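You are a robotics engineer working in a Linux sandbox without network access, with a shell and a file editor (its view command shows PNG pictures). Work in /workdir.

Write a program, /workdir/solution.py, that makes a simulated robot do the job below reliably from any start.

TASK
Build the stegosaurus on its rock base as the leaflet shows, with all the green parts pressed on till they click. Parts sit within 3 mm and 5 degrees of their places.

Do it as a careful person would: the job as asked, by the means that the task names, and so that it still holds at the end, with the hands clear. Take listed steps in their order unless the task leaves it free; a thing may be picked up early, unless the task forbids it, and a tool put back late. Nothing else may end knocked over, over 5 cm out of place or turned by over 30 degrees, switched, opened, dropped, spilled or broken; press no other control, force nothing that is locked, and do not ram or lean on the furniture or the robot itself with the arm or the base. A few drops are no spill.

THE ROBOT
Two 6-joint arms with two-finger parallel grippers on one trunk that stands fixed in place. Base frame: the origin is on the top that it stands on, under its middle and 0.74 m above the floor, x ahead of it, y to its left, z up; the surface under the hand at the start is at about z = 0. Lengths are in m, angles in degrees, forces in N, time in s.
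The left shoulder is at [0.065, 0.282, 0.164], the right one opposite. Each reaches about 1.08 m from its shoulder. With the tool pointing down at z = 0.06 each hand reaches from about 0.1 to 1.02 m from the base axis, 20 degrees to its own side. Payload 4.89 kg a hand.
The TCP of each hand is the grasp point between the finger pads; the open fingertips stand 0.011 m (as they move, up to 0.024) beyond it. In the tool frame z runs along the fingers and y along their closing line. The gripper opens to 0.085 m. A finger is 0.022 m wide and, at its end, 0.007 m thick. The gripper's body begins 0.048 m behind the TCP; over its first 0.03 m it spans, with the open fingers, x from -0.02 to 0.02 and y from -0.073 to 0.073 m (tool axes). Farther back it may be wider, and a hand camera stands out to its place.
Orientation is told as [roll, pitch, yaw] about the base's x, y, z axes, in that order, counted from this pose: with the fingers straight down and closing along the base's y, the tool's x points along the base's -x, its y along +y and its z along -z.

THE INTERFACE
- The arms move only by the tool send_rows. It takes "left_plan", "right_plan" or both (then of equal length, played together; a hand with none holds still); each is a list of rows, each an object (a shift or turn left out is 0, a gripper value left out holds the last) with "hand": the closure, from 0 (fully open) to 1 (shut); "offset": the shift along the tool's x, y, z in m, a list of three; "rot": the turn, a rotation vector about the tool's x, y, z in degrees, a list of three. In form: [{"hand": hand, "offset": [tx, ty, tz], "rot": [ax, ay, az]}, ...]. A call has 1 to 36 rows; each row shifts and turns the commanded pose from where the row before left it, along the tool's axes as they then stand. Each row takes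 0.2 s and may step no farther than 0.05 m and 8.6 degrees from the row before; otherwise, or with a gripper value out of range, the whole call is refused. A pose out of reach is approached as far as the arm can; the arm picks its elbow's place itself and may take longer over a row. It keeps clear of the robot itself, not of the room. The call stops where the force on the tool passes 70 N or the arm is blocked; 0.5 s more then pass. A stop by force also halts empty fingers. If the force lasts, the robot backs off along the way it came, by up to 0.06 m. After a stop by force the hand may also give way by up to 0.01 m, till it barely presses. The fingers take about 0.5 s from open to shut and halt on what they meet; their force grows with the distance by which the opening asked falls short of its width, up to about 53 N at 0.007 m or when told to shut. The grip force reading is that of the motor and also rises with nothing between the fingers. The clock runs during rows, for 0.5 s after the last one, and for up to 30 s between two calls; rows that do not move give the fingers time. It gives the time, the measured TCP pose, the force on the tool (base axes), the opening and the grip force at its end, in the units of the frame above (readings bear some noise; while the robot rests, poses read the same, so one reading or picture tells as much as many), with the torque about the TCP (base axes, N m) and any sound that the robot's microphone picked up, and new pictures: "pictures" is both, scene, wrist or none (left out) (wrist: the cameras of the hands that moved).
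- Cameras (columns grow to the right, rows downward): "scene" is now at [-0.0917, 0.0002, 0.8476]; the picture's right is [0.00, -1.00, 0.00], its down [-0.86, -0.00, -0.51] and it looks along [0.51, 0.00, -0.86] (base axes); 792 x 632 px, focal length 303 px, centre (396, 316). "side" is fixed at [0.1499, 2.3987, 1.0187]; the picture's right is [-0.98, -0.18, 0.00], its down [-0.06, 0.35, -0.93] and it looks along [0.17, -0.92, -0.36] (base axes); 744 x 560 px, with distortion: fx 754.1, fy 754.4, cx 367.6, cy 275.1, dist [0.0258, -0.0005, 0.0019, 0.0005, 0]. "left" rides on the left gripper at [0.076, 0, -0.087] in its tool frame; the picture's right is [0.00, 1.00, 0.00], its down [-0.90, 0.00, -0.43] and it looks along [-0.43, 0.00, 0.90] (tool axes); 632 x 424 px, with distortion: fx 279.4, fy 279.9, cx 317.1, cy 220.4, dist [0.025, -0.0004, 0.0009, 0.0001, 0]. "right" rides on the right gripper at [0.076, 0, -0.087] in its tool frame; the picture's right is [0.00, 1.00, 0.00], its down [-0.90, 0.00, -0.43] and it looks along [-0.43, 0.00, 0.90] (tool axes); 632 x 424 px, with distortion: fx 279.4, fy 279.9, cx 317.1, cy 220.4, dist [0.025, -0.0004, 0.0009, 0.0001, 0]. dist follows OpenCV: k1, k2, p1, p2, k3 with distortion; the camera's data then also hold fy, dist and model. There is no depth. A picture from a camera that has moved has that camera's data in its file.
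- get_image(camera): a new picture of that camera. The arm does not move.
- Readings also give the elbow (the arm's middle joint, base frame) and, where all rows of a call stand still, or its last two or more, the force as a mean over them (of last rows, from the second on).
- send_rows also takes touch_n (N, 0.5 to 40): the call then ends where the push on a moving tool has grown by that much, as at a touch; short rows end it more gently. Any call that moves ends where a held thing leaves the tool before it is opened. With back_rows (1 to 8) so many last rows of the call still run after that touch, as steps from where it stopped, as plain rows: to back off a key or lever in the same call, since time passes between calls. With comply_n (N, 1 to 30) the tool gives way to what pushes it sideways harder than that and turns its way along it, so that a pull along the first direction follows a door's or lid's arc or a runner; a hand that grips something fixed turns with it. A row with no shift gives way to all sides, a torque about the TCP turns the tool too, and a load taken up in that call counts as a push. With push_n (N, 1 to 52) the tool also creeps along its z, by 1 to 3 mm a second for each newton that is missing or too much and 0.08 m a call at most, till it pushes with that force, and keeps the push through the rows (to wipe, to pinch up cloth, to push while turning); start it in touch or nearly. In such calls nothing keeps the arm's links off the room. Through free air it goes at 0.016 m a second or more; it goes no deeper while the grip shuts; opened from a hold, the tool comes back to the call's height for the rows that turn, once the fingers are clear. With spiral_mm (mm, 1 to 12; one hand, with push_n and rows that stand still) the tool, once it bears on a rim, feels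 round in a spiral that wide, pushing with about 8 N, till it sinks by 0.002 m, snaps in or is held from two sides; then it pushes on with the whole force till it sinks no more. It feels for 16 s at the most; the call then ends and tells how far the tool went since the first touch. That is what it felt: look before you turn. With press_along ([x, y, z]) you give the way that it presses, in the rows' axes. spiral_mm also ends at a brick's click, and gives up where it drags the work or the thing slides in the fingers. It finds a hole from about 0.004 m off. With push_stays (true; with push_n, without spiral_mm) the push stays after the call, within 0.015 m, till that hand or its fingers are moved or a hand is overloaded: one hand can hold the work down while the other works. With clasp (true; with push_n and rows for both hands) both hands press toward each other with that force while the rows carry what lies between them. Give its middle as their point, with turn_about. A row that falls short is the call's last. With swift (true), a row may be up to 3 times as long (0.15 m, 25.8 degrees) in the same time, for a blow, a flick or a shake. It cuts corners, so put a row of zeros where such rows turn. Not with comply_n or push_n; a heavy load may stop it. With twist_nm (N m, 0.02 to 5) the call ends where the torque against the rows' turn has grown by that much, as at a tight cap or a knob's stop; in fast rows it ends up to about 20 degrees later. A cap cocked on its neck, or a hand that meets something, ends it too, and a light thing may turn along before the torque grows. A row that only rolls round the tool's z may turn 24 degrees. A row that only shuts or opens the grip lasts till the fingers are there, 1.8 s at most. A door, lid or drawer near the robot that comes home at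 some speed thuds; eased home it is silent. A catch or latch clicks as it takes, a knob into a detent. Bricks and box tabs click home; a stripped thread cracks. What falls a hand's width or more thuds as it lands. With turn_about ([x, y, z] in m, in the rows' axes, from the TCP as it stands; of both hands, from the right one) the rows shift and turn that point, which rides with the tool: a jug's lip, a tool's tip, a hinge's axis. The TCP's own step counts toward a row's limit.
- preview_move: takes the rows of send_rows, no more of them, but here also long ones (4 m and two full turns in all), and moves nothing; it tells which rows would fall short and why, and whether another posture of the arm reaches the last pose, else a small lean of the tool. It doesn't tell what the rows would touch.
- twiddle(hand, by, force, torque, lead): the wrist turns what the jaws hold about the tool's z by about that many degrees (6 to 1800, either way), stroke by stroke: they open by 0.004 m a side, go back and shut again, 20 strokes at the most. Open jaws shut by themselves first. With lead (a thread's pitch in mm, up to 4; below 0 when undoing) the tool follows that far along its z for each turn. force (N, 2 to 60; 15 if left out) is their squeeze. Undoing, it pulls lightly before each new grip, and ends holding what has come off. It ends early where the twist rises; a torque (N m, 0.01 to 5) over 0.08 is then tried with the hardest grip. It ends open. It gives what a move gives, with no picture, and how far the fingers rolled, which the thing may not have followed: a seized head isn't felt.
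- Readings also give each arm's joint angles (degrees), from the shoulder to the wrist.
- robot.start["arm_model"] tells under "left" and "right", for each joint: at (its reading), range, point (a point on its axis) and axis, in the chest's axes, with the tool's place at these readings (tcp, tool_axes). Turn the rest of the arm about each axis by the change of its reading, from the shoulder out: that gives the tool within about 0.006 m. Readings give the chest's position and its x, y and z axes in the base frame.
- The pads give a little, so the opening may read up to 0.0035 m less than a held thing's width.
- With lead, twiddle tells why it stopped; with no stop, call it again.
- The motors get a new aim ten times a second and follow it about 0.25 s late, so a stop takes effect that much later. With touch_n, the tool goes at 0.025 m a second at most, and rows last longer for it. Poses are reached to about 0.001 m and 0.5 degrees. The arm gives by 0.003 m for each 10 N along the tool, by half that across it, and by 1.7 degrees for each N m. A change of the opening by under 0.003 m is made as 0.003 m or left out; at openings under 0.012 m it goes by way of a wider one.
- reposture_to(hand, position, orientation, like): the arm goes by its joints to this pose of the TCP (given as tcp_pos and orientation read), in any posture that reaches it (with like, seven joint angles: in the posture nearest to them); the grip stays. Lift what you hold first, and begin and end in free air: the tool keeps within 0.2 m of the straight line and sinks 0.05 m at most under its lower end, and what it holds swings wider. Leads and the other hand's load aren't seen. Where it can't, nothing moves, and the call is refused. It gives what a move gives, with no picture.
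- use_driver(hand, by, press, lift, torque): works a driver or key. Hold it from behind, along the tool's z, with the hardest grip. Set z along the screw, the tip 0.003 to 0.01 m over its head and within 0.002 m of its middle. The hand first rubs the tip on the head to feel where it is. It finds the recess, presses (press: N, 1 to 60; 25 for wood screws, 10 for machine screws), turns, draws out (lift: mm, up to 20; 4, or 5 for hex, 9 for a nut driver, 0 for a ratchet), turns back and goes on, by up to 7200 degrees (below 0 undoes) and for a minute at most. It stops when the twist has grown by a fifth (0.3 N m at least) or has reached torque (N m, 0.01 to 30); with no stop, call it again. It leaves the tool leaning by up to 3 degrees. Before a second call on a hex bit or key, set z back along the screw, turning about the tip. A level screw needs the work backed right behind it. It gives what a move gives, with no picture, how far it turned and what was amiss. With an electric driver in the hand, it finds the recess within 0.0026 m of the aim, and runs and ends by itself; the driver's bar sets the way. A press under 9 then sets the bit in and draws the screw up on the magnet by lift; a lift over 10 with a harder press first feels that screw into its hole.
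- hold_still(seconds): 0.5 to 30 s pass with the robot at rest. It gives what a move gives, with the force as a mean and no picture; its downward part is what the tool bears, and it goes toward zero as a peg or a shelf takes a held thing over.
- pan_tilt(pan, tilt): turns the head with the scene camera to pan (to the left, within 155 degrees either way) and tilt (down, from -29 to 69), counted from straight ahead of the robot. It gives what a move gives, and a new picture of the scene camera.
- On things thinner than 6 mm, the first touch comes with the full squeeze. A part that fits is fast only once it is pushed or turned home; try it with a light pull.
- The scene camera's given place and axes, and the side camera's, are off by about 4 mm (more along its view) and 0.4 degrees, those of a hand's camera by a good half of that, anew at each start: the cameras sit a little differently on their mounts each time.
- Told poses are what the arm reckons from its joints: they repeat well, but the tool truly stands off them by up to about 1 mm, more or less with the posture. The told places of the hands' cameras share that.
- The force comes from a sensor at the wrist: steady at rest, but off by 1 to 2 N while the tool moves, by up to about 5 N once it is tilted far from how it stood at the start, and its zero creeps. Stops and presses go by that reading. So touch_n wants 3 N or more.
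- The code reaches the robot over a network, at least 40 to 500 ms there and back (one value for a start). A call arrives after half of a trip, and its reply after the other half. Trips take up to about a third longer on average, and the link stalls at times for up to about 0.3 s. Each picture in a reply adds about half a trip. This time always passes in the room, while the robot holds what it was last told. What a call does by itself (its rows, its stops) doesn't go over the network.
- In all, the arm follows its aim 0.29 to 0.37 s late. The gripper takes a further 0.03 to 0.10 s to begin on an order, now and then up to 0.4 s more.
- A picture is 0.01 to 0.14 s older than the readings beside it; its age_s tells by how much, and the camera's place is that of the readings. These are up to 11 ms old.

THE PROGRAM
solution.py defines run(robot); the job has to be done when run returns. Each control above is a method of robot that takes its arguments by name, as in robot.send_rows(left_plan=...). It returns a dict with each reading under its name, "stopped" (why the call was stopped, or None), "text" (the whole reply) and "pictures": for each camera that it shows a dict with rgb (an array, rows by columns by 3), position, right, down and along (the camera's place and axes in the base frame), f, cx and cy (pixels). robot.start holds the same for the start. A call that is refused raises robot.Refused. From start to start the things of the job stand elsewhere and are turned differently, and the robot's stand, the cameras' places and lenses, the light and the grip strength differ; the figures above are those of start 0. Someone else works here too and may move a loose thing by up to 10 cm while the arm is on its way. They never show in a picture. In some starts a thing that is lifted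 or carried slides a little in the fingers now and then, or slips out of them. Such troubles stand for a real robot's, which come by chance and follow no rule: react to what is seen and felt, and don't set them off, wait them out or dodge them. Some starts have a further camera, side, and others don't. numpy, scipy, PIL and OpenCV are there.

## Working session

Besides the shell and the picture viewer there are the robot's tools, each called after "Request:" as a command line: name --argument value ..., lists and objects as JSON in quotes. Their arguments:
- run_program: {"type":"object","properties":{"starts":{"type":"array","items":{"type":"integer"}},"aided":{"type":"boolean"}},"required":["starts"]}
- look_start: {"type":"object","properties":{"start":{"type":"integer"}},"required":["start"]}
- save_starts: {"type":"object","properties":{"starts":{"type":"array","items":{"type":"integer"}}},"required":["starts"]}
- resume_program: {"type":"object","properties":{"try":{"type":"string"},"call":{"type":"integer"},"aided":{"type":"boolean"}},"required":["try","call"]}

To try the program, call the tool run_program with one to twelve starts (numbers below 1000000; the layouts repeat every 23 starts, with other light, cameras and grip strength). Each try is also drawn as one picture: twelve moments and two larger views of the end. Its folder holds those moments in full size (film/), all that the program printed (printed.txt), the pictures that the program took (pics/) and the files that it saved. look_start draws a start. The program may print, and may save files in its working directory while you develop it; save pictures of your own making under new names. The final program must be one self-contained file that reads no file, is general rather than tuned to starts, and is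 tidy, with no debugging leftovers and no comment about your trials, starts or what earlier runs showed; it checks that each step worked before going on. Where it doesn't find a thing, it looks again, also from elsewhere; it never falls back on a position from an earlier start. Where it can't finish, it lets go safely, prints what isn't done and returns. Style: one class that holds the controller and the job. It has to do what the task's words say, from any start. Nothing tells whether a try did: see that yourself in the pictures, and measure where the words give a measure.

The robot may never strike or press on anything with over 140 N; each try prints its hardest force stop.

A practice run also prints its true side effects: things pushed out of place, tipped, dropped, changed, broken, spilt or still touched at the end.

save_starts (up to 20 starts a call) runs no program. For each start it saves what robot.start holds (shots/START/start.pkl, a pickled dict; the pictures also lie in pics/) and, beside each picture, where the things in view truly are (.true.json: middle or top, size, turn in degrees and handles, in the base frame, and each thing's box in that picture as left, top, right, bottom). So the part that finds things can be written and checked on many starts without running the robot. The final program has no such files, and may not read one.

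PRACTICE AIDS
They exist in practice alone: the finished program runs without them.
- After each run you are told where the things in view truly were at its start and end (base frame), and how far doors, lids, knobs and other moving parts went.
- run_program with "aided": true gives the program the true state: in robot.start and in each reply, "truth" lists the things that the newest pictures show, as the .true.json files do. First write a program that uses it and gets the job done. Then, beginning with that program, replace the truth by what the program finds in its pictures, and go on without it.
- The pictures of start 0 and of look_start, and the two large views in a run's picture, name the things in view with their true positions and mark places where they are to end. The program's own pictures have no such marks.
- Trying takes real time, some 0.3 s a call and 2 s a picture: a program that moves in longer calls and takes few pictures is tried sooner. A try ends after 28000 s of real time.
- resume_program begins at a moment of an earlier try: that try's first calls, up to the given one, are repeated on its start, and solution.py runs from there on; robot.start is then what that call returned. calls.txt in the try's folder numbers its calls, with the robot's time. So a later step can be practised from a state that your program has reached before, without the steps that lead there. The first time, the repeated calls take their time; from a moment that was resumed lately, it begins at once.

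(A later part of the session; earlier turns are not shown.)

View /tmp/m.png

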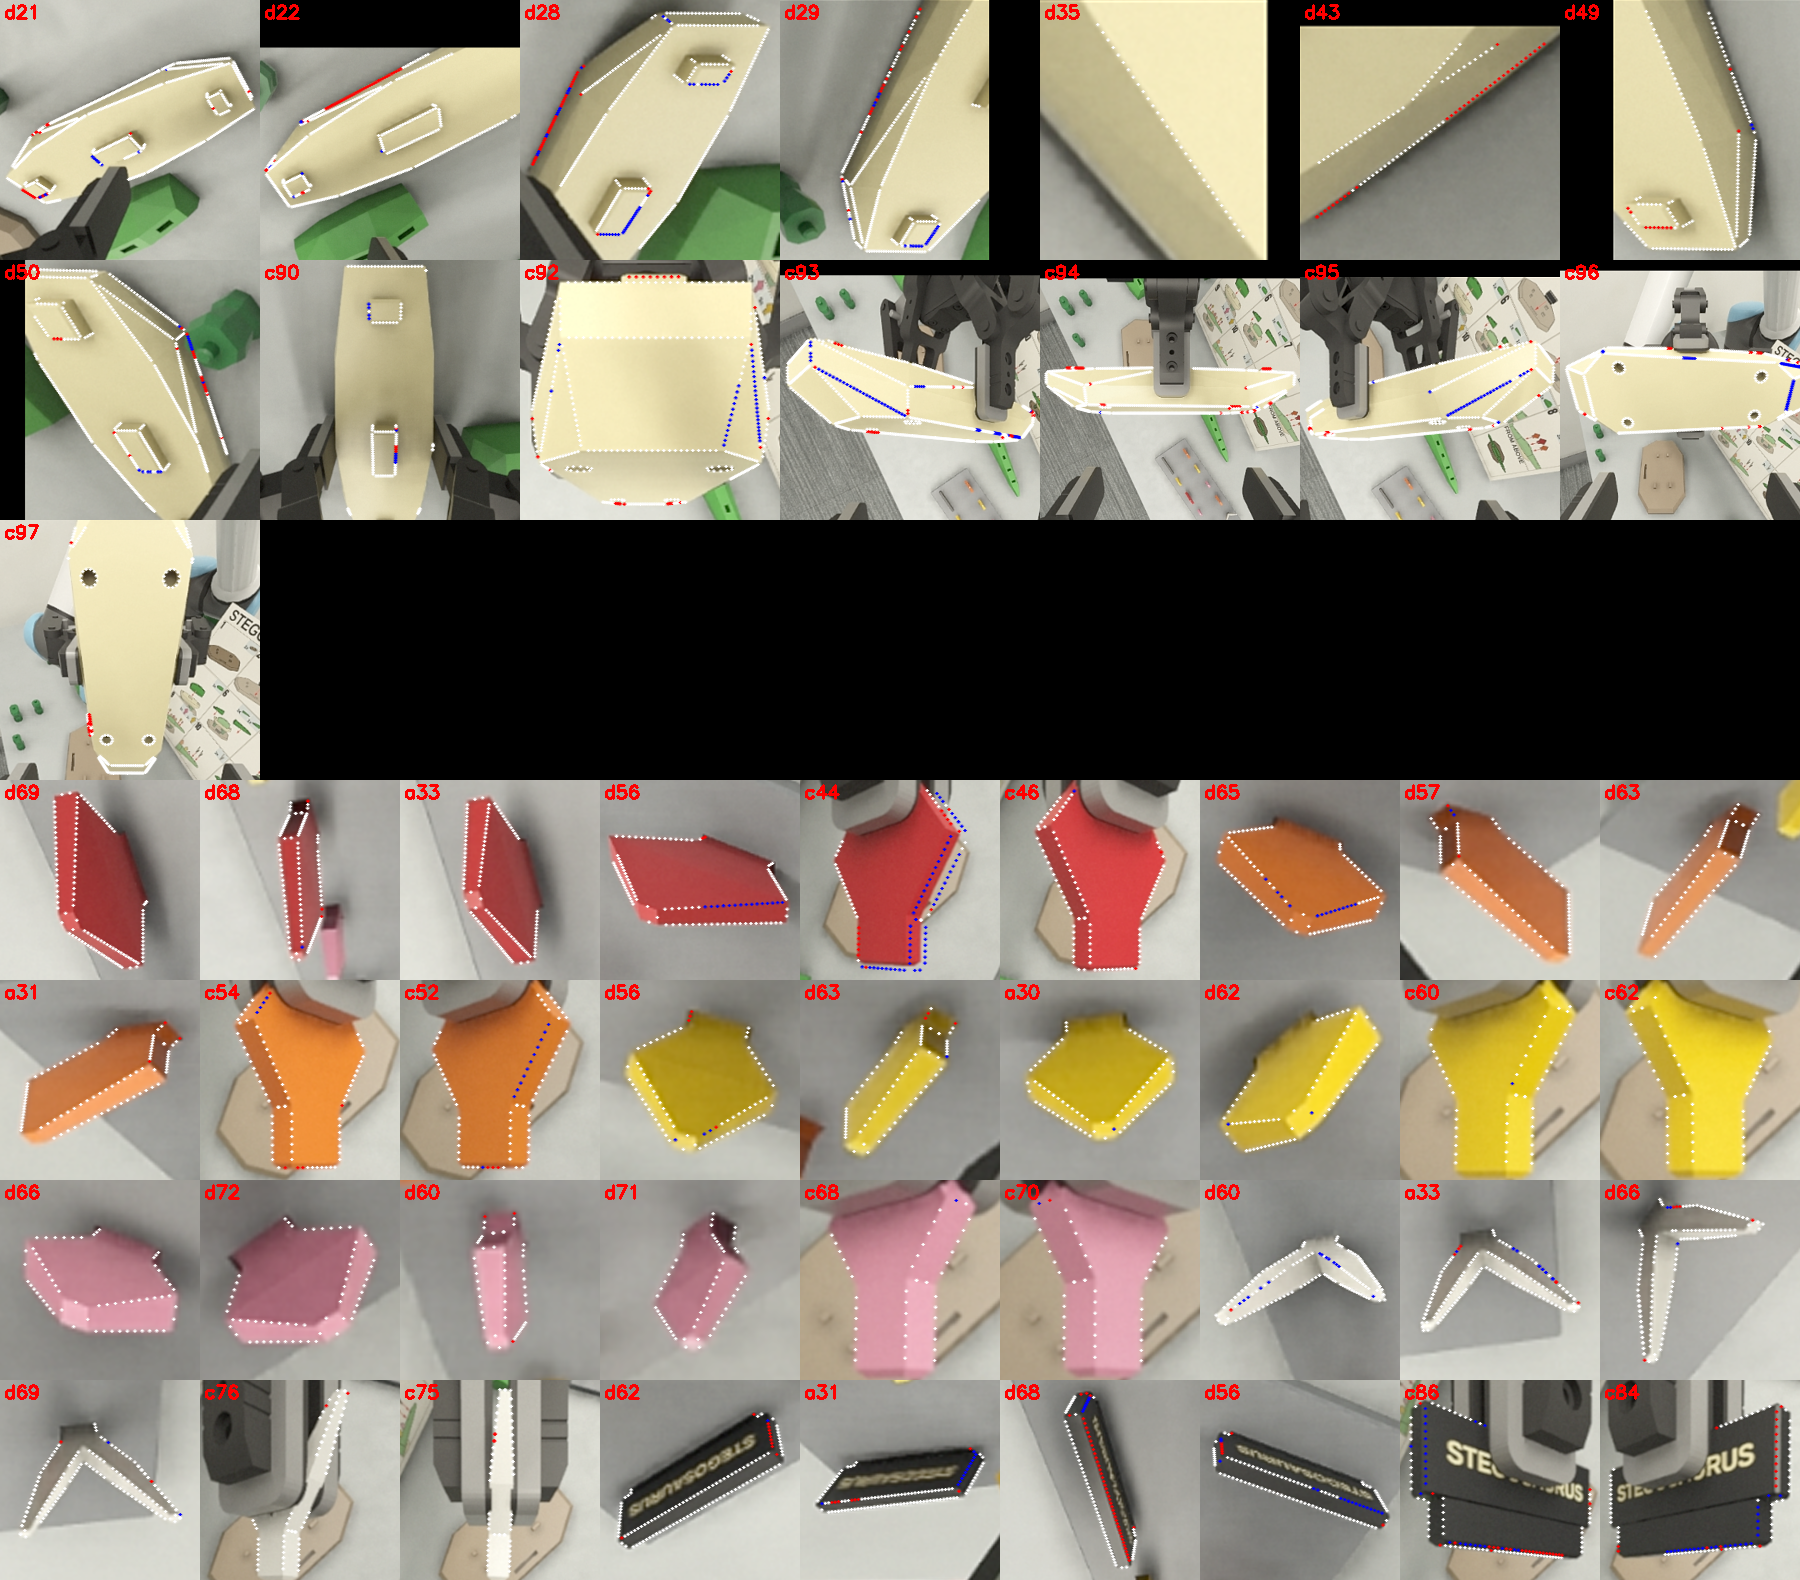

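```bash
cd /workdir; ls; ls dev runs; cat dev/lib1.py
```

```text
dev
pics
runs
shots
solution.py
start0
dev:
ba.py
fit1.py
fit2.py
fit3.py
fit4.py
lib0.py
lib1.py
models.py
mont.py
show.py
state.pkl

runs:
003_start8
004_start0
005_start0
006_start0
007_start0
008_start0
009_start0
import numpy as np, cv2, pickle, warnings
from scipy.spatial.transform import Rotation as Rot
warnings.simplefilter('ignore'); np.set_printoptions(suppress=True,precision=2,linewidth=170)
R0=np.diag([-1.,1,-1])
def ori(r,p,y): return Rot.from_euler('xyz',[r,p,y],degrees=True).as_matrix()@R0
class C:
    def __init__(s,robot):
        s.r=robot; s.last=robot.start; s.log=[]
        s.cmd={h:(np.array(s.last[h+'_tcp_pos'])*1e3,np.array(s.last[h+'_orientation'],float)) for h in('left','right')}
    def send(s,h,rows,pic=None,**k):
        while rows:
            a,rows=rows[:36],rows[36:]
            s.last=s.r.send_rows(**{h+'_plan':a},**k,**({'pictures':'wrist'} if pic and not rows else {}))
            if s.last['stopped']:
                print('STOP',s.last['stopped']); s.cmd[h]=(np.array(s.last[h+'_tcp_pos'])*1e3,s.cmd[h][1]); break
        if pic: s.log.append((pic,h,s.last['pictures'][h],{k:v for k,v in s.last.items() if k!='pictures'}))
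    def go(s,h,p,e,pic=None,hand=None,step=45,still=0,**k):
        p0,e0=s.cmd[h];p=np.array(p,float);e=np.array(e,float)
        n=int(max(1,np.ceil(np.linalg.norm(p-p0)/step),np.ceil(np.linalg.norm(e-e0)/8.3)));rows=[]
        for i in range(n):
            Ra,Rb=ori(*(e0+(e-e0)*i/n)),ori(*(e0+(e-e0)*(i+1)/n))
            d={'offset':(Ra.T@(p-p0)/n/1e3).tolist(),'rot':Rot.from_matrix(Ra.T@Rb).as_rotvec(degrees=True).tolist()}
            if hand is not None: d['hand']=hand
            rows.append(d)
        s.cmd[h]=(p,e); s.send(h,rows+[{}]*(3 if pic else still),pic,**k)
    def err(s,h): return np.array(s.last[h+'_tcp_pos'])*1e3-s.cmd[h][0],np.array(s.last[h+'_orientation'])-s.cmd[h][1]
    def view(s,h,name,t,yaw,pitch,zt,up=0):
        R=ori(0,pitch,yaw);al=R@np.array([-0.43+up,0,0.903]); off=R@np.array([76,0,-87])
        d=(zt+off[2]-t[2])/-al[2]; s.go(h,np.array(t)-d*al-off,[0,pitch,yaw],pic=name)
    def save(s,f='log.pkl'): pickle.dump(s.log,open(f,'wb'))
```

```bash
cd /workdir; cat dev/ba.py; cat dev/models.py; cat dev/mont.py
```

```text
# dev-only bundle adjuster for measuring the parts (mm)
import numpy as np, cv2, pickle, warnings
from scipy.spatial import ConvexHull
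from scipy.spatial.transform import Rotation as Rot
from scipy.ndimage import map_coordinates
warnings.simplefilter('ignore')
np.set_printoptions(suppress=True,precision=2,linewidth=170)
R0=np.diag([-1.,1,-1])
def T4(R=np.eye(3),p=(0,0,0)):
    T=np.eye(4);T[:3,:3]=R;T[:3,3]=p;return T
def se(v): return T4(Rot.from_rotvec(np.radians(v[3:6])).as_matrix(),v[:3])
def planar(x,y,yaw,z=0): return se(np.array([x,y,z,0,0,yaw],float))
def ap(T,X): return X@T[:3,:3].T+T[:3,3]
inv=np.linalg.inv
def tool(r,h): return T4(Rot.from_euler('xyz',r[h+'_orientation'],degrees=True).as_matrix()@R0,np.array(r[h+'_tcp_pos'])*1e3)
def camT(P):
    U,_,Vt=np.linalg.svd(np.c_[P['right'],P['down'],P['along']]); return T4(U@Vt,P['position']*1e3)
def proj(P,X,k=(0,0,0)):
    x=X[:,0]/X[:,2];y=X[:,1]/X[:,2];r=x*x+y*y;k1,k2,p1,p2,_=P['dist'];g=1+k1*r+k2*r*r
    return np.c_[(P['f']+k[0])*(x*g+2*p1*x*y+p2*(r+2*x*x))+P['cx']+k[1],(P['fy']+k[0])*(y*g+p1*(r+2*y*y)+2*p2*x*y)+P['cy']+k[2]]
def box(x0,x1,y0,y1,z0,z1): return np.array([[x,y,z] for x in(x0,x1) for y in(y0,y1) for z in(z0,z1)],float)
def planes_of(solids):
    E=[np.unique(ConvexHull(s).equations.round(7),axis=0) for s in solids]; F=max(map(len,E))
    return np.array([np.vstack([e]+[e[:1]]*(F-len(e))) for e in E])
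def cast(PL,o,D):
    den=np.einsum('sfk,nk->nsf',PL[...,:3],D); num=-(PL[...,:3]@o+PL[...,3])
    t=num/np.where(abs(den)<1e-12,1e-12,den)
    te=np.where(den<0,t,-np.inf); f=te.argmax(2); tin=te.max(2); tout=np.where(den>=0,t,np.inf).min(2)
    tin=np.where((tin<tout)&(tin>0),tin,np.inf); s=tin.argmin(1); n=np.arange(len(D))
    return tin[n,s],PL[s,f[n,s],:3]
def reach(w): return np.interp(w,[0,8,17,34,42,51,68,85],[24,24.3,24.1,23.3,22,20.7,16.8,10.8])
def fingers(w):
    e=reach(w);a=w/2;S=[]
    for s in(1,-1):
        m=np.array([1,s,1])
        S+=[box(-11.8,11.8,a-.5,a+8,e-39,e+.8)*m,box(-9,9,a+5,a+16,e-50,e-4)*m,np.vstack([box(-15,15,a-2,a+26,e-56,e-38),box(-21,21,2,42,-90,-70),box(-15,15,a+20,a+36,e-62,e-48)])*m]
    return S+[box(-40,40,-40,40,-140,-62)]
class Model:
    def __init__(s,fn,p): s.fn=fn;s.p=dict(p);s.build()
    def V(s,p):
        so,ma=s.fn(type('P',(),p)); return np.vstack(so+ma)
    def build(s,step=1.2):
        so,ma=s.fn(type('P',(),s.p)); s.PL=planes_of(so); E=[];o=0
        for v in so:
            H=ConvexHull(v)
            for a,(tri,nb) in enumerate(zip(H.simplices,H.neighbors)):
                for k in range(3):
                    if nb[k]>a and H.equations[a,:3]@H.equations[nb[k],:3]<0.9995: E.append((o+tri[(k+1)%3],o+tri[(k+2)%3],0))
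            o+=len(v)
        for v in ma:
            E+=[(o+k,o+(k+1)%len(v),1) for k in range(len(v))];o+=len(v)
        V=s.V(s.p);S=[];seen=set()
        for i,j,m in E:
            key=frozenset([tuple(V[i].round(3)),tuple(V[j].round(3))])
            if key in seen: continue
            seen.add(key)
            l=np.linalg.norm(V[i]-V[j]);n=max(1,int((l-1.6)/step));mg=min(0.8/l,0.4)
            S+=[(i,j,mg+(1-2*mg)*(k+.5)/n,m) for k in range(n)]
        S=np.array(S);s.i=S[:,0].astype(int);s.j=S[:,1].astype(int);s.t=S[:,2:3];s.m=S[:,3]>0
    def pts(s,V,k=slice(None)): return V[s.i[k]]*(1-s.t[k])+V[s.j[k]]*s.t[k]
def visible(M,Tco,P,occ,crease=0.95):
    V=M.V(M.p);X=M.pts(V);d=V[M.j]-V[M.i];d/=np.linalg.norm(d,axis=1)[:,None]
    o=inv(Tco)[:3,3];D=X-o;r=np.linalg.norm(D,axis=1);D/=r[:,None]
    sd=np.cross(D,d);sn=np.linalg.norm(sd,axis=1);sd/=sn[:,None]+1e-9
    ta,na=cast(M.PL,o,D+sd*2e-4);tb,nb=cast(M.PL,o,D-sd*2e-4)
    near=np.minimum(ta,tb);far=np.maximum(ta,tb)
    ok=(abs(near-r)<0.6)&(sn>0.3)&((far-near>1)|((na*nb).sum(1)<crease)|M.m)
    # drop edges that have another edge close beside them
    for sg,t0,n0 in((1,ta,na),(-1,tb,nb)):
        t2,n2=cast(M.PL,o,D+sg*sd*2.0/280)
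        ok&=(np.isinf(t2)==np.isinf(t0))&(np.isinf(t0)|((n2*n0).sum(1)>0.8))
    Xc=ap(Tco,X);uv=proj(P,Xc);ok&=(Xc[:,2]>20)&(uv>8).all(1)&(uv<[624,416]).all(1)
    for PL,T in occ:
        A=inv(T)@Tco;oo=ap(A,o[None])[0]
        for sg in(1,-1): ok&=cast(PL,oo,(D+sg*sd*0.008)@A[:3,:3].T)[0]>r
    k=np.nonzero(ok)[0];tg=proj(P,ap(Tco,X[k]+d[k]*.1))-uv[k];tg/=np.linalg.norm(tg,axis=1)[:,None]
    return k,uv[k],tg
def search(P,uv,tg,R):
    if 'img' not in P: P['img']=cv2.GaussianBlur(P['rgb'].astype(np.float32),(0,0),0.6)
    n=np.c_[-tg[:,1],tg[:,0]];s=np.arange(-R-1,R+1.01,0.25)
    G=uv[:,None,None]+n[:,None,None]*s[None,:,None,None]+tg[:,None,None]*np.array([-1,0,1.])[None,None,:,None]
    G=G.reshape(len(uv),-1,2).astype(np.float32)
    pr=cv2.remap(P['img'],G[...,0],G[...,1],cv2.INTER_CUBIC,borderMode=cv2.BORDER_REPLICATE).reshape(len(uv),len(s),3,3).mean(2)
    g=np.linalg.norm(pr[:,4:]-pr[:,:-4],axis=2);s=s[2:-2]
    pk=(g[:,1:-1]>=g[:,:-2])&(g[:,1:-1]>g[:,2:])
    sc=np.where(pk,np.sqrt(g[:,1:-1])*np.exp(-0.5*(s[1:-1]/(0.7*R))**2),0);b=sc.argmax(1)+1;a=np.arange(len(uv))
    g0,g1,g2=g[a,b-1],g[a,b],g[a,b+1];off=s[b]+0.125*(g0-g2)/np.minimum(g0-2*g1+g2,-1e-6)
    w=np.clip((g1-3)/15,0,1)*(sc.max(1)>0)
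    return uv+n*np.clip(off,-R-1,R+1)[:,None],n,w
class BA:
    """views: dict(P,hand,model,T=fn(vals)->object-to-camera,keys,occ)"""
    def __init__(s): s.x={};s.x0={};s.sig={};s.views=[];s.M={}
    def var(s,k,v,sig): s.x[k]=np.array(v,float,ndmin=1);s.x0[k]=s.x[k].copy();s.sig[k]=np.broadcast_to(sig,s.x[k].shape).astype(float)
    def model(s,n,fn,p,sig=3,fix=()):
        s.M[n]=Model(fn,p);s.var('m'+n,list(p.values()),[1e-4 if k in fix else sig for k in p])
    def mp(s,n,x): return dict(zip(s.M[n].p,x['m'+n]))
    def res(s,v,x,V): return ((proj(v['P'],ap(v['T'](x),s.M[v['m']].pts(V,v['k'])),x['intr'])-v['q'])*v['n']).sum(1)
    def run(s,Rs,verbose=True,frozen=lambda k:False):
        keys=list(s.x);off=dict(zip(keys,np.cumsum([0]+[len(s.x[k]) for k in keys])));N=sum(len(s.x[k]) for k in keys)
        for R in Rs:
            for n,M in s.M.items(): M.p=s.mp(n,s.x);M.build()
            for v in s.views:
                v['k'],uv,tg=visible(s.M[v['m']],v['T'](s.x),v['P'],v['occ'](s.x))
                uv=uv+s.x['intr'][1:]
                if len(uv): v['q'],v['n'],v['w']=search(v['P'],uv,tg,R)
            for it in range(3):
                H=np.zeros((N,N));g=np.zeros(N);allr=[];Vs={};dV={}
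                for n,M in s.M.items():
                    p=s.mp(n,s.x);Vs[n]=M.V(p);dV[n]=[M.V({**p,k:p[k]+1e-3}) for k in p]
                for v in s.views:
                    if not len(v['k']): continue
                    n=v['m'];r=s.res(v,s.x,Vs[n]);J=[];ix=[]
                    for k in v['keys']+['intr']:
                        if frozen(k): continue
                        for i in range(len(s.x[k])):
                            y=dict(s.x);y[k]=y[k].copy();y[k][i]+=1e-3;J.append((s.res(v,y,Vs[n])-r)*1e3);ix.append(off[k]+i)
                    if not frozen('m'+n):
                        for i,V in enumerate(dV[n]): J.append((s.res(v,s.x,V)-r)*1e3);ix.append(off['m'+n]+i)
                    J=np.array(J).T;c=max(0.3,R/4);w=v['w']/(1+(r/c)**2)/0.6**2
                    H[np.ix_(ix,ix)]+=J.T@(J*w[:,None]);g[ix]+=J.T@(w*r);allr.append(r[v['w']>.5]);v['r']=r
                for k in keys:
                    i=np.arange(off[k],off[k]+len(s.x[k]));H[i,i]+=1/s.sig[k]**2;g[i]+=(s.x[k]-s.x0[k])/s.sig[k]**2
                d=-np.linalg.solve(H,g)
                for k in keys: s.x[k]=s.x[k]+d[off[k]:off[k]+len(s.x[k])]
        r=np.concatenate(allr);sd=np.sqrt(np.diag(inv(H)));s.sd={k:sd[off[k]:off[k]+len(s.x[k])] for k in keys}
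        if verbose: print('n',len(r),'mad px',1.48*np.median(abs(r)),'out',(abs(r)>1).mean())
    def show(s,n): print(n,' '.join('%s=%.2f%s'%(k,v,'?' if e>.15 else '') for k,v,e in zip(s.M[n].p,s.x['m'+n],s.sd['m'+n])))
    def draw(s,v,size=440):
        M=s.M[v['m']];V=M.V(s.mp(v['m'],s.x));uv=proj(v['P'],ap(v['T'](s.x),M.pts(V,v['k'])),s.x['intr'])
        c=(uv.min(0)+uv.max(0))/2;z=min(7,size/(np.ptp(uv,axis=0).max()+16));A=np.array([[z,0,size/2-z*c[0]],[0,z,size/2-z*c[1]]])
        im=cv2.warpAffine(((v['P']['rgb'][...,::-1]/255.)**.7*255).astype(np.uint8),A,(size,size),flags=cv2.INTER_CUBIC)
        for p,r,w in zip(uv,v['r'],v['w']): cv2.circle(im,tuple(((A@[*p,1])*16).astype(int)),16,(255,0,0) if w<.2 else (255,255,255) if abs(r)<.6 else (0,0,255),-1,cv2.LINE_AA,4)
        return im
from ba import *
def rect(x,y,l,w,z): 
    zf=z if callable(z) else (lambda x:z)
    return np.array([[x+a*l/2,y+b*w/2,zf(x+a*l/2)] for a,b in((1,1),(1,-1),(-1,-1),(-1,1))])
def peg(x,y,l,w,z0,z1): return box(x-l/2,x+l/2,y-w/2,y+w/2,z0,z1)
def circ(x,y,r,z,n=12): a=np.arange(n)*2*np.pi/n; return np.c_[x+r*np.cos(a),y+r*np.sin(a),np.full(n,z)]
def sec(x,*wz): return np.array([[x,s*w,z] for w,z in wz for s in(1,-1)])
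def loft(S): return [np.vstack(S[i:i+2]) for i in range(len(S)-1)]
def g(p,k): return getattr(p,k)
def base(p):
    top=np.array([[g(p,f'x{i}'),g(p,f'y{i}')] for i in range(8)]);bot=top*[p.sx,p.sy]+[p.ox,p.oy]
    body=np.vstack([np.c_[top,np.full(8,p.h)],np.c_[bot,np.full(8,p.h0)],np.c_[bot,np.zeros(8)]])
    return [body]+[peg(x,s*y,l,w,p.h-1,p.hp) for x,y,l,w in((p.fx,p.fy,p.fl,p.fw),(p.rx,p.ry,p.rl,p.rw)) for s in(1,-1)],[rect(p.qx,p.qy,p.ql,p.qw,p.h)]
BASE={}
for i,(x,y) in enumerate([[-98,28],[-47,54],[66,52],[104,23],[99,-27],[57,-56],[-80,-54],[-103,-17]]): BASE[f'x{i}']=x;BASE[f'y{i}']=y
BASE.update(sx=1.07,sy=1.08,ox=0,oy=0,h=14,h0=3,hp=21,fx=-44,fy=13.5,fl=7,fw=5,rx=44,ry=18.5,rl=12,rw=5,qx=0,qy=-46,ql=44,qw=5.6)
def back(p):
    S=[sec(g(p,f'x{i}'),(g(p,f'b{i}'),0),(g(p,f'm{i}'),g(p,f'n{i}')),(g(p,f't{i}'),g(p,f'h{i}'))) for i in range(4)]
    zf=lambda x:np.interp(x,[g(p,f'x{i}') for i in range(4)],[g(p,f'h{i}') for i in range(4)])
    return loft(S),[rect(p.s0,0,p.l0,p.sw,zf),rect(p.s1,0,p.l1,p.sw,zf),rect(p.s2,0,p.l0,p.sw,zf),rect(0,0,p.ul,p.uw,0)]
BACK={}
for i,(x,b,n,t,h) in enumerate([(-55,19,11,7,28),(-18,26,14,7,37),(18,26,14,7,37),(55,19,11,7,28)]): BACK.update({f'x{i}':x,f'b{i}':b,f'm{i}':b-1,f'n{i}':n,f't{i}':t,f'h{i}':h})
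BACK.update(s0=-38,s1=0,s2=38,l0=12.6,l1=16,sw=5.6,ul=30,uw=11)
def hexsecs(p,n): return [sec(g(p,f'x{i}'),(g(p,f'b{i}'),0),(g(p,f'm{i}'),g(p,f'n{i}')),(g(p,f't{i}'),g(p,f'h{i}'))) for i in range(n)]
def topf(p,n): return lambda x:np.interp(x,[g(p,f'x{i}') for i in range(n)],[g(p,f'h{i}') for i in range(n)])
def mk(rows):
    D={}
    for i,(x,b,n,t,h) in enumerate(rows): D.update({f'x{i}':x,f'b{i}':b,f'm{i}':b-.5,f'n{i}':n,f't{i}':t,f'h{i}':h})
    return D
def neck(p):
    zf=topf(p,2)
    return loft(hexsecs(p,2))+[box(p.lx,p.x0+1,-p.lw,p.lw,0,p.lh),peg(p.px,0,p.pl,p.pw,p.lh-1,p.ph)],[rect(p.s0,0,p.l0,p.sw,zf),rect(p.s1,0,p.l1,p.sw,zf),rect(p.ux,0,p.ul,p.uw,0)]
NECK=mk([(-29.5,11,7,6.5,17),(49.5,19,11,7,27)]);NECK.update(lx=-49.5,lw=9,lh=5,px=-39,pl=6,pw=8,ph=11,s0=-6,l0=8.5,s1=22,l1=10.5,sw=5.6,ux=32,ul=9,uw=12)
def tail(p):
    zf=topf(p,3)
    return loft(hexsecs(p,3)),[rect(p.s0,0,p.l0,p.sw,zf),rect(p.s1,0,p.l1,p.sw,zf),rect(p.s2,0,p.sw,p.l2,zf),rect(p.s3,0,p.sw,p.l2,zf),rect(p.ux,0,p.ul,p.uw,0)]
TAIL=mk([(-79,19,11,7,27),(53,9.5,6,7,15),(80,3,2,2,5)]);TAIL.update(s0=-44,l0=10.5,s1=-14,l1=8.5,s2=16,s3=44,l2=8.5,sw=5.6,ux=-62,ul=14,uw=12)
def head(p): return loft(hexsecs(p,4)),[rect(p.ux,0,p.ul,p.uw,0)]
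HEAD=mk([(-21,4,3,3,6),(0,12,8,7,16),(13,11.5,8,7,17),(20,11,8,7,12)]);HEAD.update(ux=11,ul=6.6,uw=8.6)
def octa(a,b,z,c,d): return np.array([[sx*x,sy*y,z] for x,y in((a,b*d),(a*c,b)) for sx in(1,-1) for sy in(1,-1)])
def leg(p):
    S=[octa(p.a0,p.b0,0,p.c,p.d)]+[octa(g(p,f'a{i}'),g(p,f'b{i}'),g(p,f'z{i}'),p.c,p.d) for i in range(1,5)]
    return loft(S)+[np.vstack([circ(0,0,p.r,p.z4-1),circ(0,0,p.r,p.h-p.ch),circ(0,0,p.r-p.ch,p.h)])],[rect(0,0,p.ul,p.uw,0)]
THIN=dict(a0=10,b0=8.5,a1=10,b1=8.5,z1=10,a2=8,b2=7,z2=16,a3=11,b3=8.5,z3=28,a4=10,b4=8,z4=36,c=.45,d=.45,r=3,h=43,ch=.7,ul=7.6,uw=5.6)
THICK=dict(a0=13,b0=10,a1=13,b1=10,z1=10,a2=10,b2=8,z2=16,a3=17,b3=10,z3=28,a4=15,b4=10,z4=36,c=.45,d=.45,r=3,h=43,ch=.7,ul=12.6,uw=5.6)
def belly(p):
    top=[(p.x0,p.t0),(p.x1,p.t1),(p.x2,p.t2),(p.x3,p.t3),(p.x4,p.t4)]
    V=np.vstack([sec(x,(w,p.h)) for x,w in top]+[sec(p.x0,(p.e0,p.ez0)),sec(p.x4,(p.e4,p.ez4)),sec(p.x1,(p.m1,p.n1),(p.b1,0)),sec(p.x3,(p.m3,p.n3),(p.b3,0))])
    return [V,peg(p.p0,0,p.l0,p.w0,p.h-1,p.hp),peg(0,0,p.l1,p.w1,p.h-1,p.hp),peg(p.p2,0,p.l2,p.w2,p.h-1,p.hp)],[circ(x,s*y,p.r,0) for x,y in((p.fx,p.fy),(p.rx,p.ry)) for s in(1,-1)]
BELLY=dict(x0=-86,t0=15.5,x1=-52,t1=24,x2=0,t2=27.5,x3=52,t3=25.5,x4=86,t4=16,h=24,e0=14,ez0=17,e4=14,ez4=17,m1=26,n1=10,b1=20,m3=29,n3=10,b3=24,hp=31,p0=-72,l0=8,w0=11,l1=29.5,w1=10.5,p2=70,l2=13.5,w2=11,r=3.4,fx=-44,fy=13.5,rx=44,ry=18.5)
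def flat(pts,t): return np.array([[x,s*t/2,z] for x,z in pts for s in(1,-1)])
def plate(p): return [flat([(s*x,z) for x,z in((p.a,p.z0),(p.w,p.z1),(p.e,p.h)) for s in(1,-1)],p.t),flat([(s*p.a,z) for s in(1,-1) for z in(0,p.z0+.01)],p.t)],[]
PL={n:dict(a=a,w=w,z0=11,z1=11+(h-11)*.42,e=1.5,h=h,t=5) for n,a,w,h in(('red',8,18,49),('orange',6,15,42),('yellow',5,12,35),('pink',4,9.5,30))}
def plaque(p): return [box(-p.a,p.a,-p.t/2,p.t/2,0,p.z0+1),box(-p.w,p.w,-p.t/2,p.t/2,p.z0,p.h)],[]
PLAQUE=dict(a=22,w=26,z0=9,h=25,t=5)
def spike(p):
    S=[box(-p.t/2,p.t/2,-p.a,p.a,0,p.z0)]
    for s in(1,-1): S.append(np.vstack([box(-p.t/2,p.t/2,s*p.y0,s*p.a,p.z0-.01,p.z0),box(-p.t1/2,p.t1/2,s*p.y1,s*p.y2,p.z1-.01,p.z1),box(-p.t2/2,p.t2/2,s*p.y3,s*p.w,p.h-.01,p.h)]))
    return S,[]
SPIKE=dict(a=4,z0=11,t=5,y0=-2,t1=5,y1=2,y2=9,z1=19,t2=2,y3=15,w=17,h=37)
def rack(p): return [box(-p.l,p.l,-p.w,p.w,0,p.h)],[]
RACK=dict(l=131,w=48,h=14)
def back(p):
    S=[]
    for i in range(4):
        s=sec(g(p,f'x{i}'),(g(p,f'b{i}'),0),(g(p,f'm{i}'),g(p,f'n{i}')),(g(p,f't{i}'),g(p,f'h{i}')))
        if i in(1,2): s[:2,0]=(2*i-3)*p.xb;s[2:4,0]=(2*i-3)*p.xm
        S.append(s)
    zf=lambda x:np.interp(x,[g(p,f'x{i}') for i in range(4)],[g(p,f'h{i}') for i in range(4)])
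    return [np.vstack(S)],[rect(p.s0,0,p.l0,p.sw,zf),rect(p.s1,0,p.l1,p.sw,zf),rect(p.s2,0,p.l0,p.sw,zf),rect(0,0,p.ul,p.uw,0)]
BACK.update(xb=21,xm=21)
def neck(p):
    zf=topf(p,2)
    return loft(hexsecs(p,2))+[np.vstack([sec(p.lx,(p.lw,0),(p.lw,p.lh)),sec(p.x0+1,(p.lw1,0),(p.lw1,p.lh1))]),peg(p.px,0,p.pl,p.pw,p.lh-1,p.ph)],[rect(p.s0,0,p.l0,p.sw,zf),rect(p.s1,0,p.l1,p.sw,zf),rect(p.ux,0,p.ul,p.uw,0)]
NECK.update(lw1=9,lh1=5,x0=-27,n0=10,s0=-5,s1=23,ux=35,px=-38)
def head(p):
    S=hexsecs(p,3)
    S[0][:2,0]=p.xb;S[0][4:,0]=p.xt;S[1][:2,0]=p.x1b;S[1][4:,0]=p.x1t;S[2][4:,0]=p.x2t
    return [np.vstack(S)],[rect(p.ux,0,p.ul,p.uw,0)]
HEAD=mk([(-26,5,5,4,10),(-1.5,12,12,6,20),(20,11,12,6,20)]);HEAD.update(m0=5,m1=12,m2=11,xb=-24,xt=-24,x1b=-1.5,x1t=-1.5,x2t=16.5,ux=10.5,ul=6.5,uw=9.5)
def tail(p):
    zf=topf(p,3);S=hexsecs(p,3);S[1][:2,0]=p.x1b;S[1][2:4,0]=p.x1m;S[2][:2,0]=p.x2b;S[2][2:4,0]=p.x2m
    return [np.vstack(S)],[rect(p.s0,0,p.l0,p.sw,zf),rect(p.s1,0,p.l1,p.sw,zf),rect(p.s2,0,p.sw,p.l2,zf),rect(p.s3,0,p.sw,p.l2,zf),rect(p.ux,0,p.ul,p.uw,0)]
TAIL=mk([(-79,19,12,7,27),(47.8,10,7,6.8,15.5),(77.7,3,4,2,7)]);TAIL.update(m0=18,m1=10,m2=3,x1b=47.8,x1m=47.8,x2b=77.7,x2m=77.7,s0=-48.5,l0=10.5,s1=-18.5,l1=8.5,s2=11.5,s3=39.5,l2=8.5,sw=5.5,ux=-64.5,ul=14.5,uw=12.5)
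def belly(p):
    top=[(p.x0,p.t0),(p.x1,p.t1),(p.x2,p.t2),(p.x3,p.t3),(p.x4,p.t4)]
    V=np.vstack([sec(x,(w,p.h)) for x,w in top]+[sec(p.x0,(p.e0,p.ez0)),sec(p.x4,(p.e4,p.ez4)),sec(p.x1m,(p.m1,p.n1)),sec(p.x1b,(p.b1,0)),sec(p.x3m,(p.m3,p.n3)),sec(p.x3b,(p.b3,0)),sec(p.xa,(p.ba,0)),sec(p.xe,(p.be,0))])
    return [V,peg(p.p0,0,p.l0,p.w0,p.h-1,p.hp),peg(0,0,p.l1,p.w1,p.h-1,p.hp),peg(p.p2,0,p.l2,p.w2,p.h-1,p.hp)],[circ(x,s*y,p.r,0) for x,y in((p.fx,p.fy),(p.rx,p.ry)) for s in(1,-1)]
BELLY=dict(x0=-86,t0=15,x1=-54,t1=22,x2=0,t2=27,x3=54,t3=23.6,x4=86,t4=16,h=24,e0=14,ez0=15,e4=16,ez4=15,x1m=-55,m1=25,n1=11,x1b=-55,b1=22,x3m=55,m3=29,n3=12,x3b=55,b3=27,xa=-66,ba=12,xe=66,be=14,hp=30,p0=-71,l0=8,w0=12,l1=30,w1=12,p2=71,l2=14,w2=12,r=3.6,fx=-45,fy=13.5,rx=45,ry=19)
def plate(p): return [np.array([[s*x,u*t/2,z] for x,z,t in((p.a,p.z0,p.t),(p.w,p.z1,p.t1),(p.e,p.h,p.t2)) for s in(1,-1) for u in(1,-1)]),flat([(s*p.a,z) for s in(1,-1) for z in(0,p.z0+.01)],p.t)],[]
PL={n:dict(a=a,w=w,z0=10,z1=z1,e=1.5,h=h,t=5,t1=4.5,t2=4) for n,a,w,z1,h in(('red',8,18,26,48),('orange',6.5,15,23,41),('yellow',5,12,20,34),('pink',4,9.5,18,29))}
PLAQUE=dict(a=22,w=26,z0=8.5,h=24.3,t=5)
SPIKE=dict(a=4,z0=10,t=5,y0=-2,t1=5,y1=4.6,y2=10.6,z1=20.5,t2=2,y3=15,w=17,h=36.3)
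RACK=dict(l=135,w=50,h=10.2)
import pickle,cv2,numpy as np,sys
def load(run): return pickle.load(open(f'/workdir/runs/{run}/log.pkl','rb'))
def grid(ims,nc,out='/tmp/m.png'):
    h=max(i.shape[0] for i in ims);w=max(i.shape[1] for i in ims)
    ims=[cv2.copyMakeBorder(i,0,h-i.shape[0],0,w-i.shape[1],0) for i in ims]
    while len(ims)%nc: ims.append(np.zeros_like(ims[0]))
    cv2.imwrite(out,np.vstack([np.hstack(ims[i:i+nc]) for i in range(0,len(ims),nc)]))
def show(L,idx,crop=None,z=1,nc=2,out='/tmp/m.png',gamma=1):
    ims=[]
    for i in idx:
        im=L[i][2]['rgb'][...,::-1]
        if crop: im=im[crop[1]:crop[3],crop[0]:crop[2]]
        im=((im/255.)**gamma*255).astype(np.uint8)
        im=cv2.resize(im,None,fx=z,fy=z,interpolation=cv2.INTER_CUBIC)
        cv2.putText(im,str(i),(5,25),0,0.8,(0,0,255),2); ims.append(im)
    grid(ims,nc,out)
```

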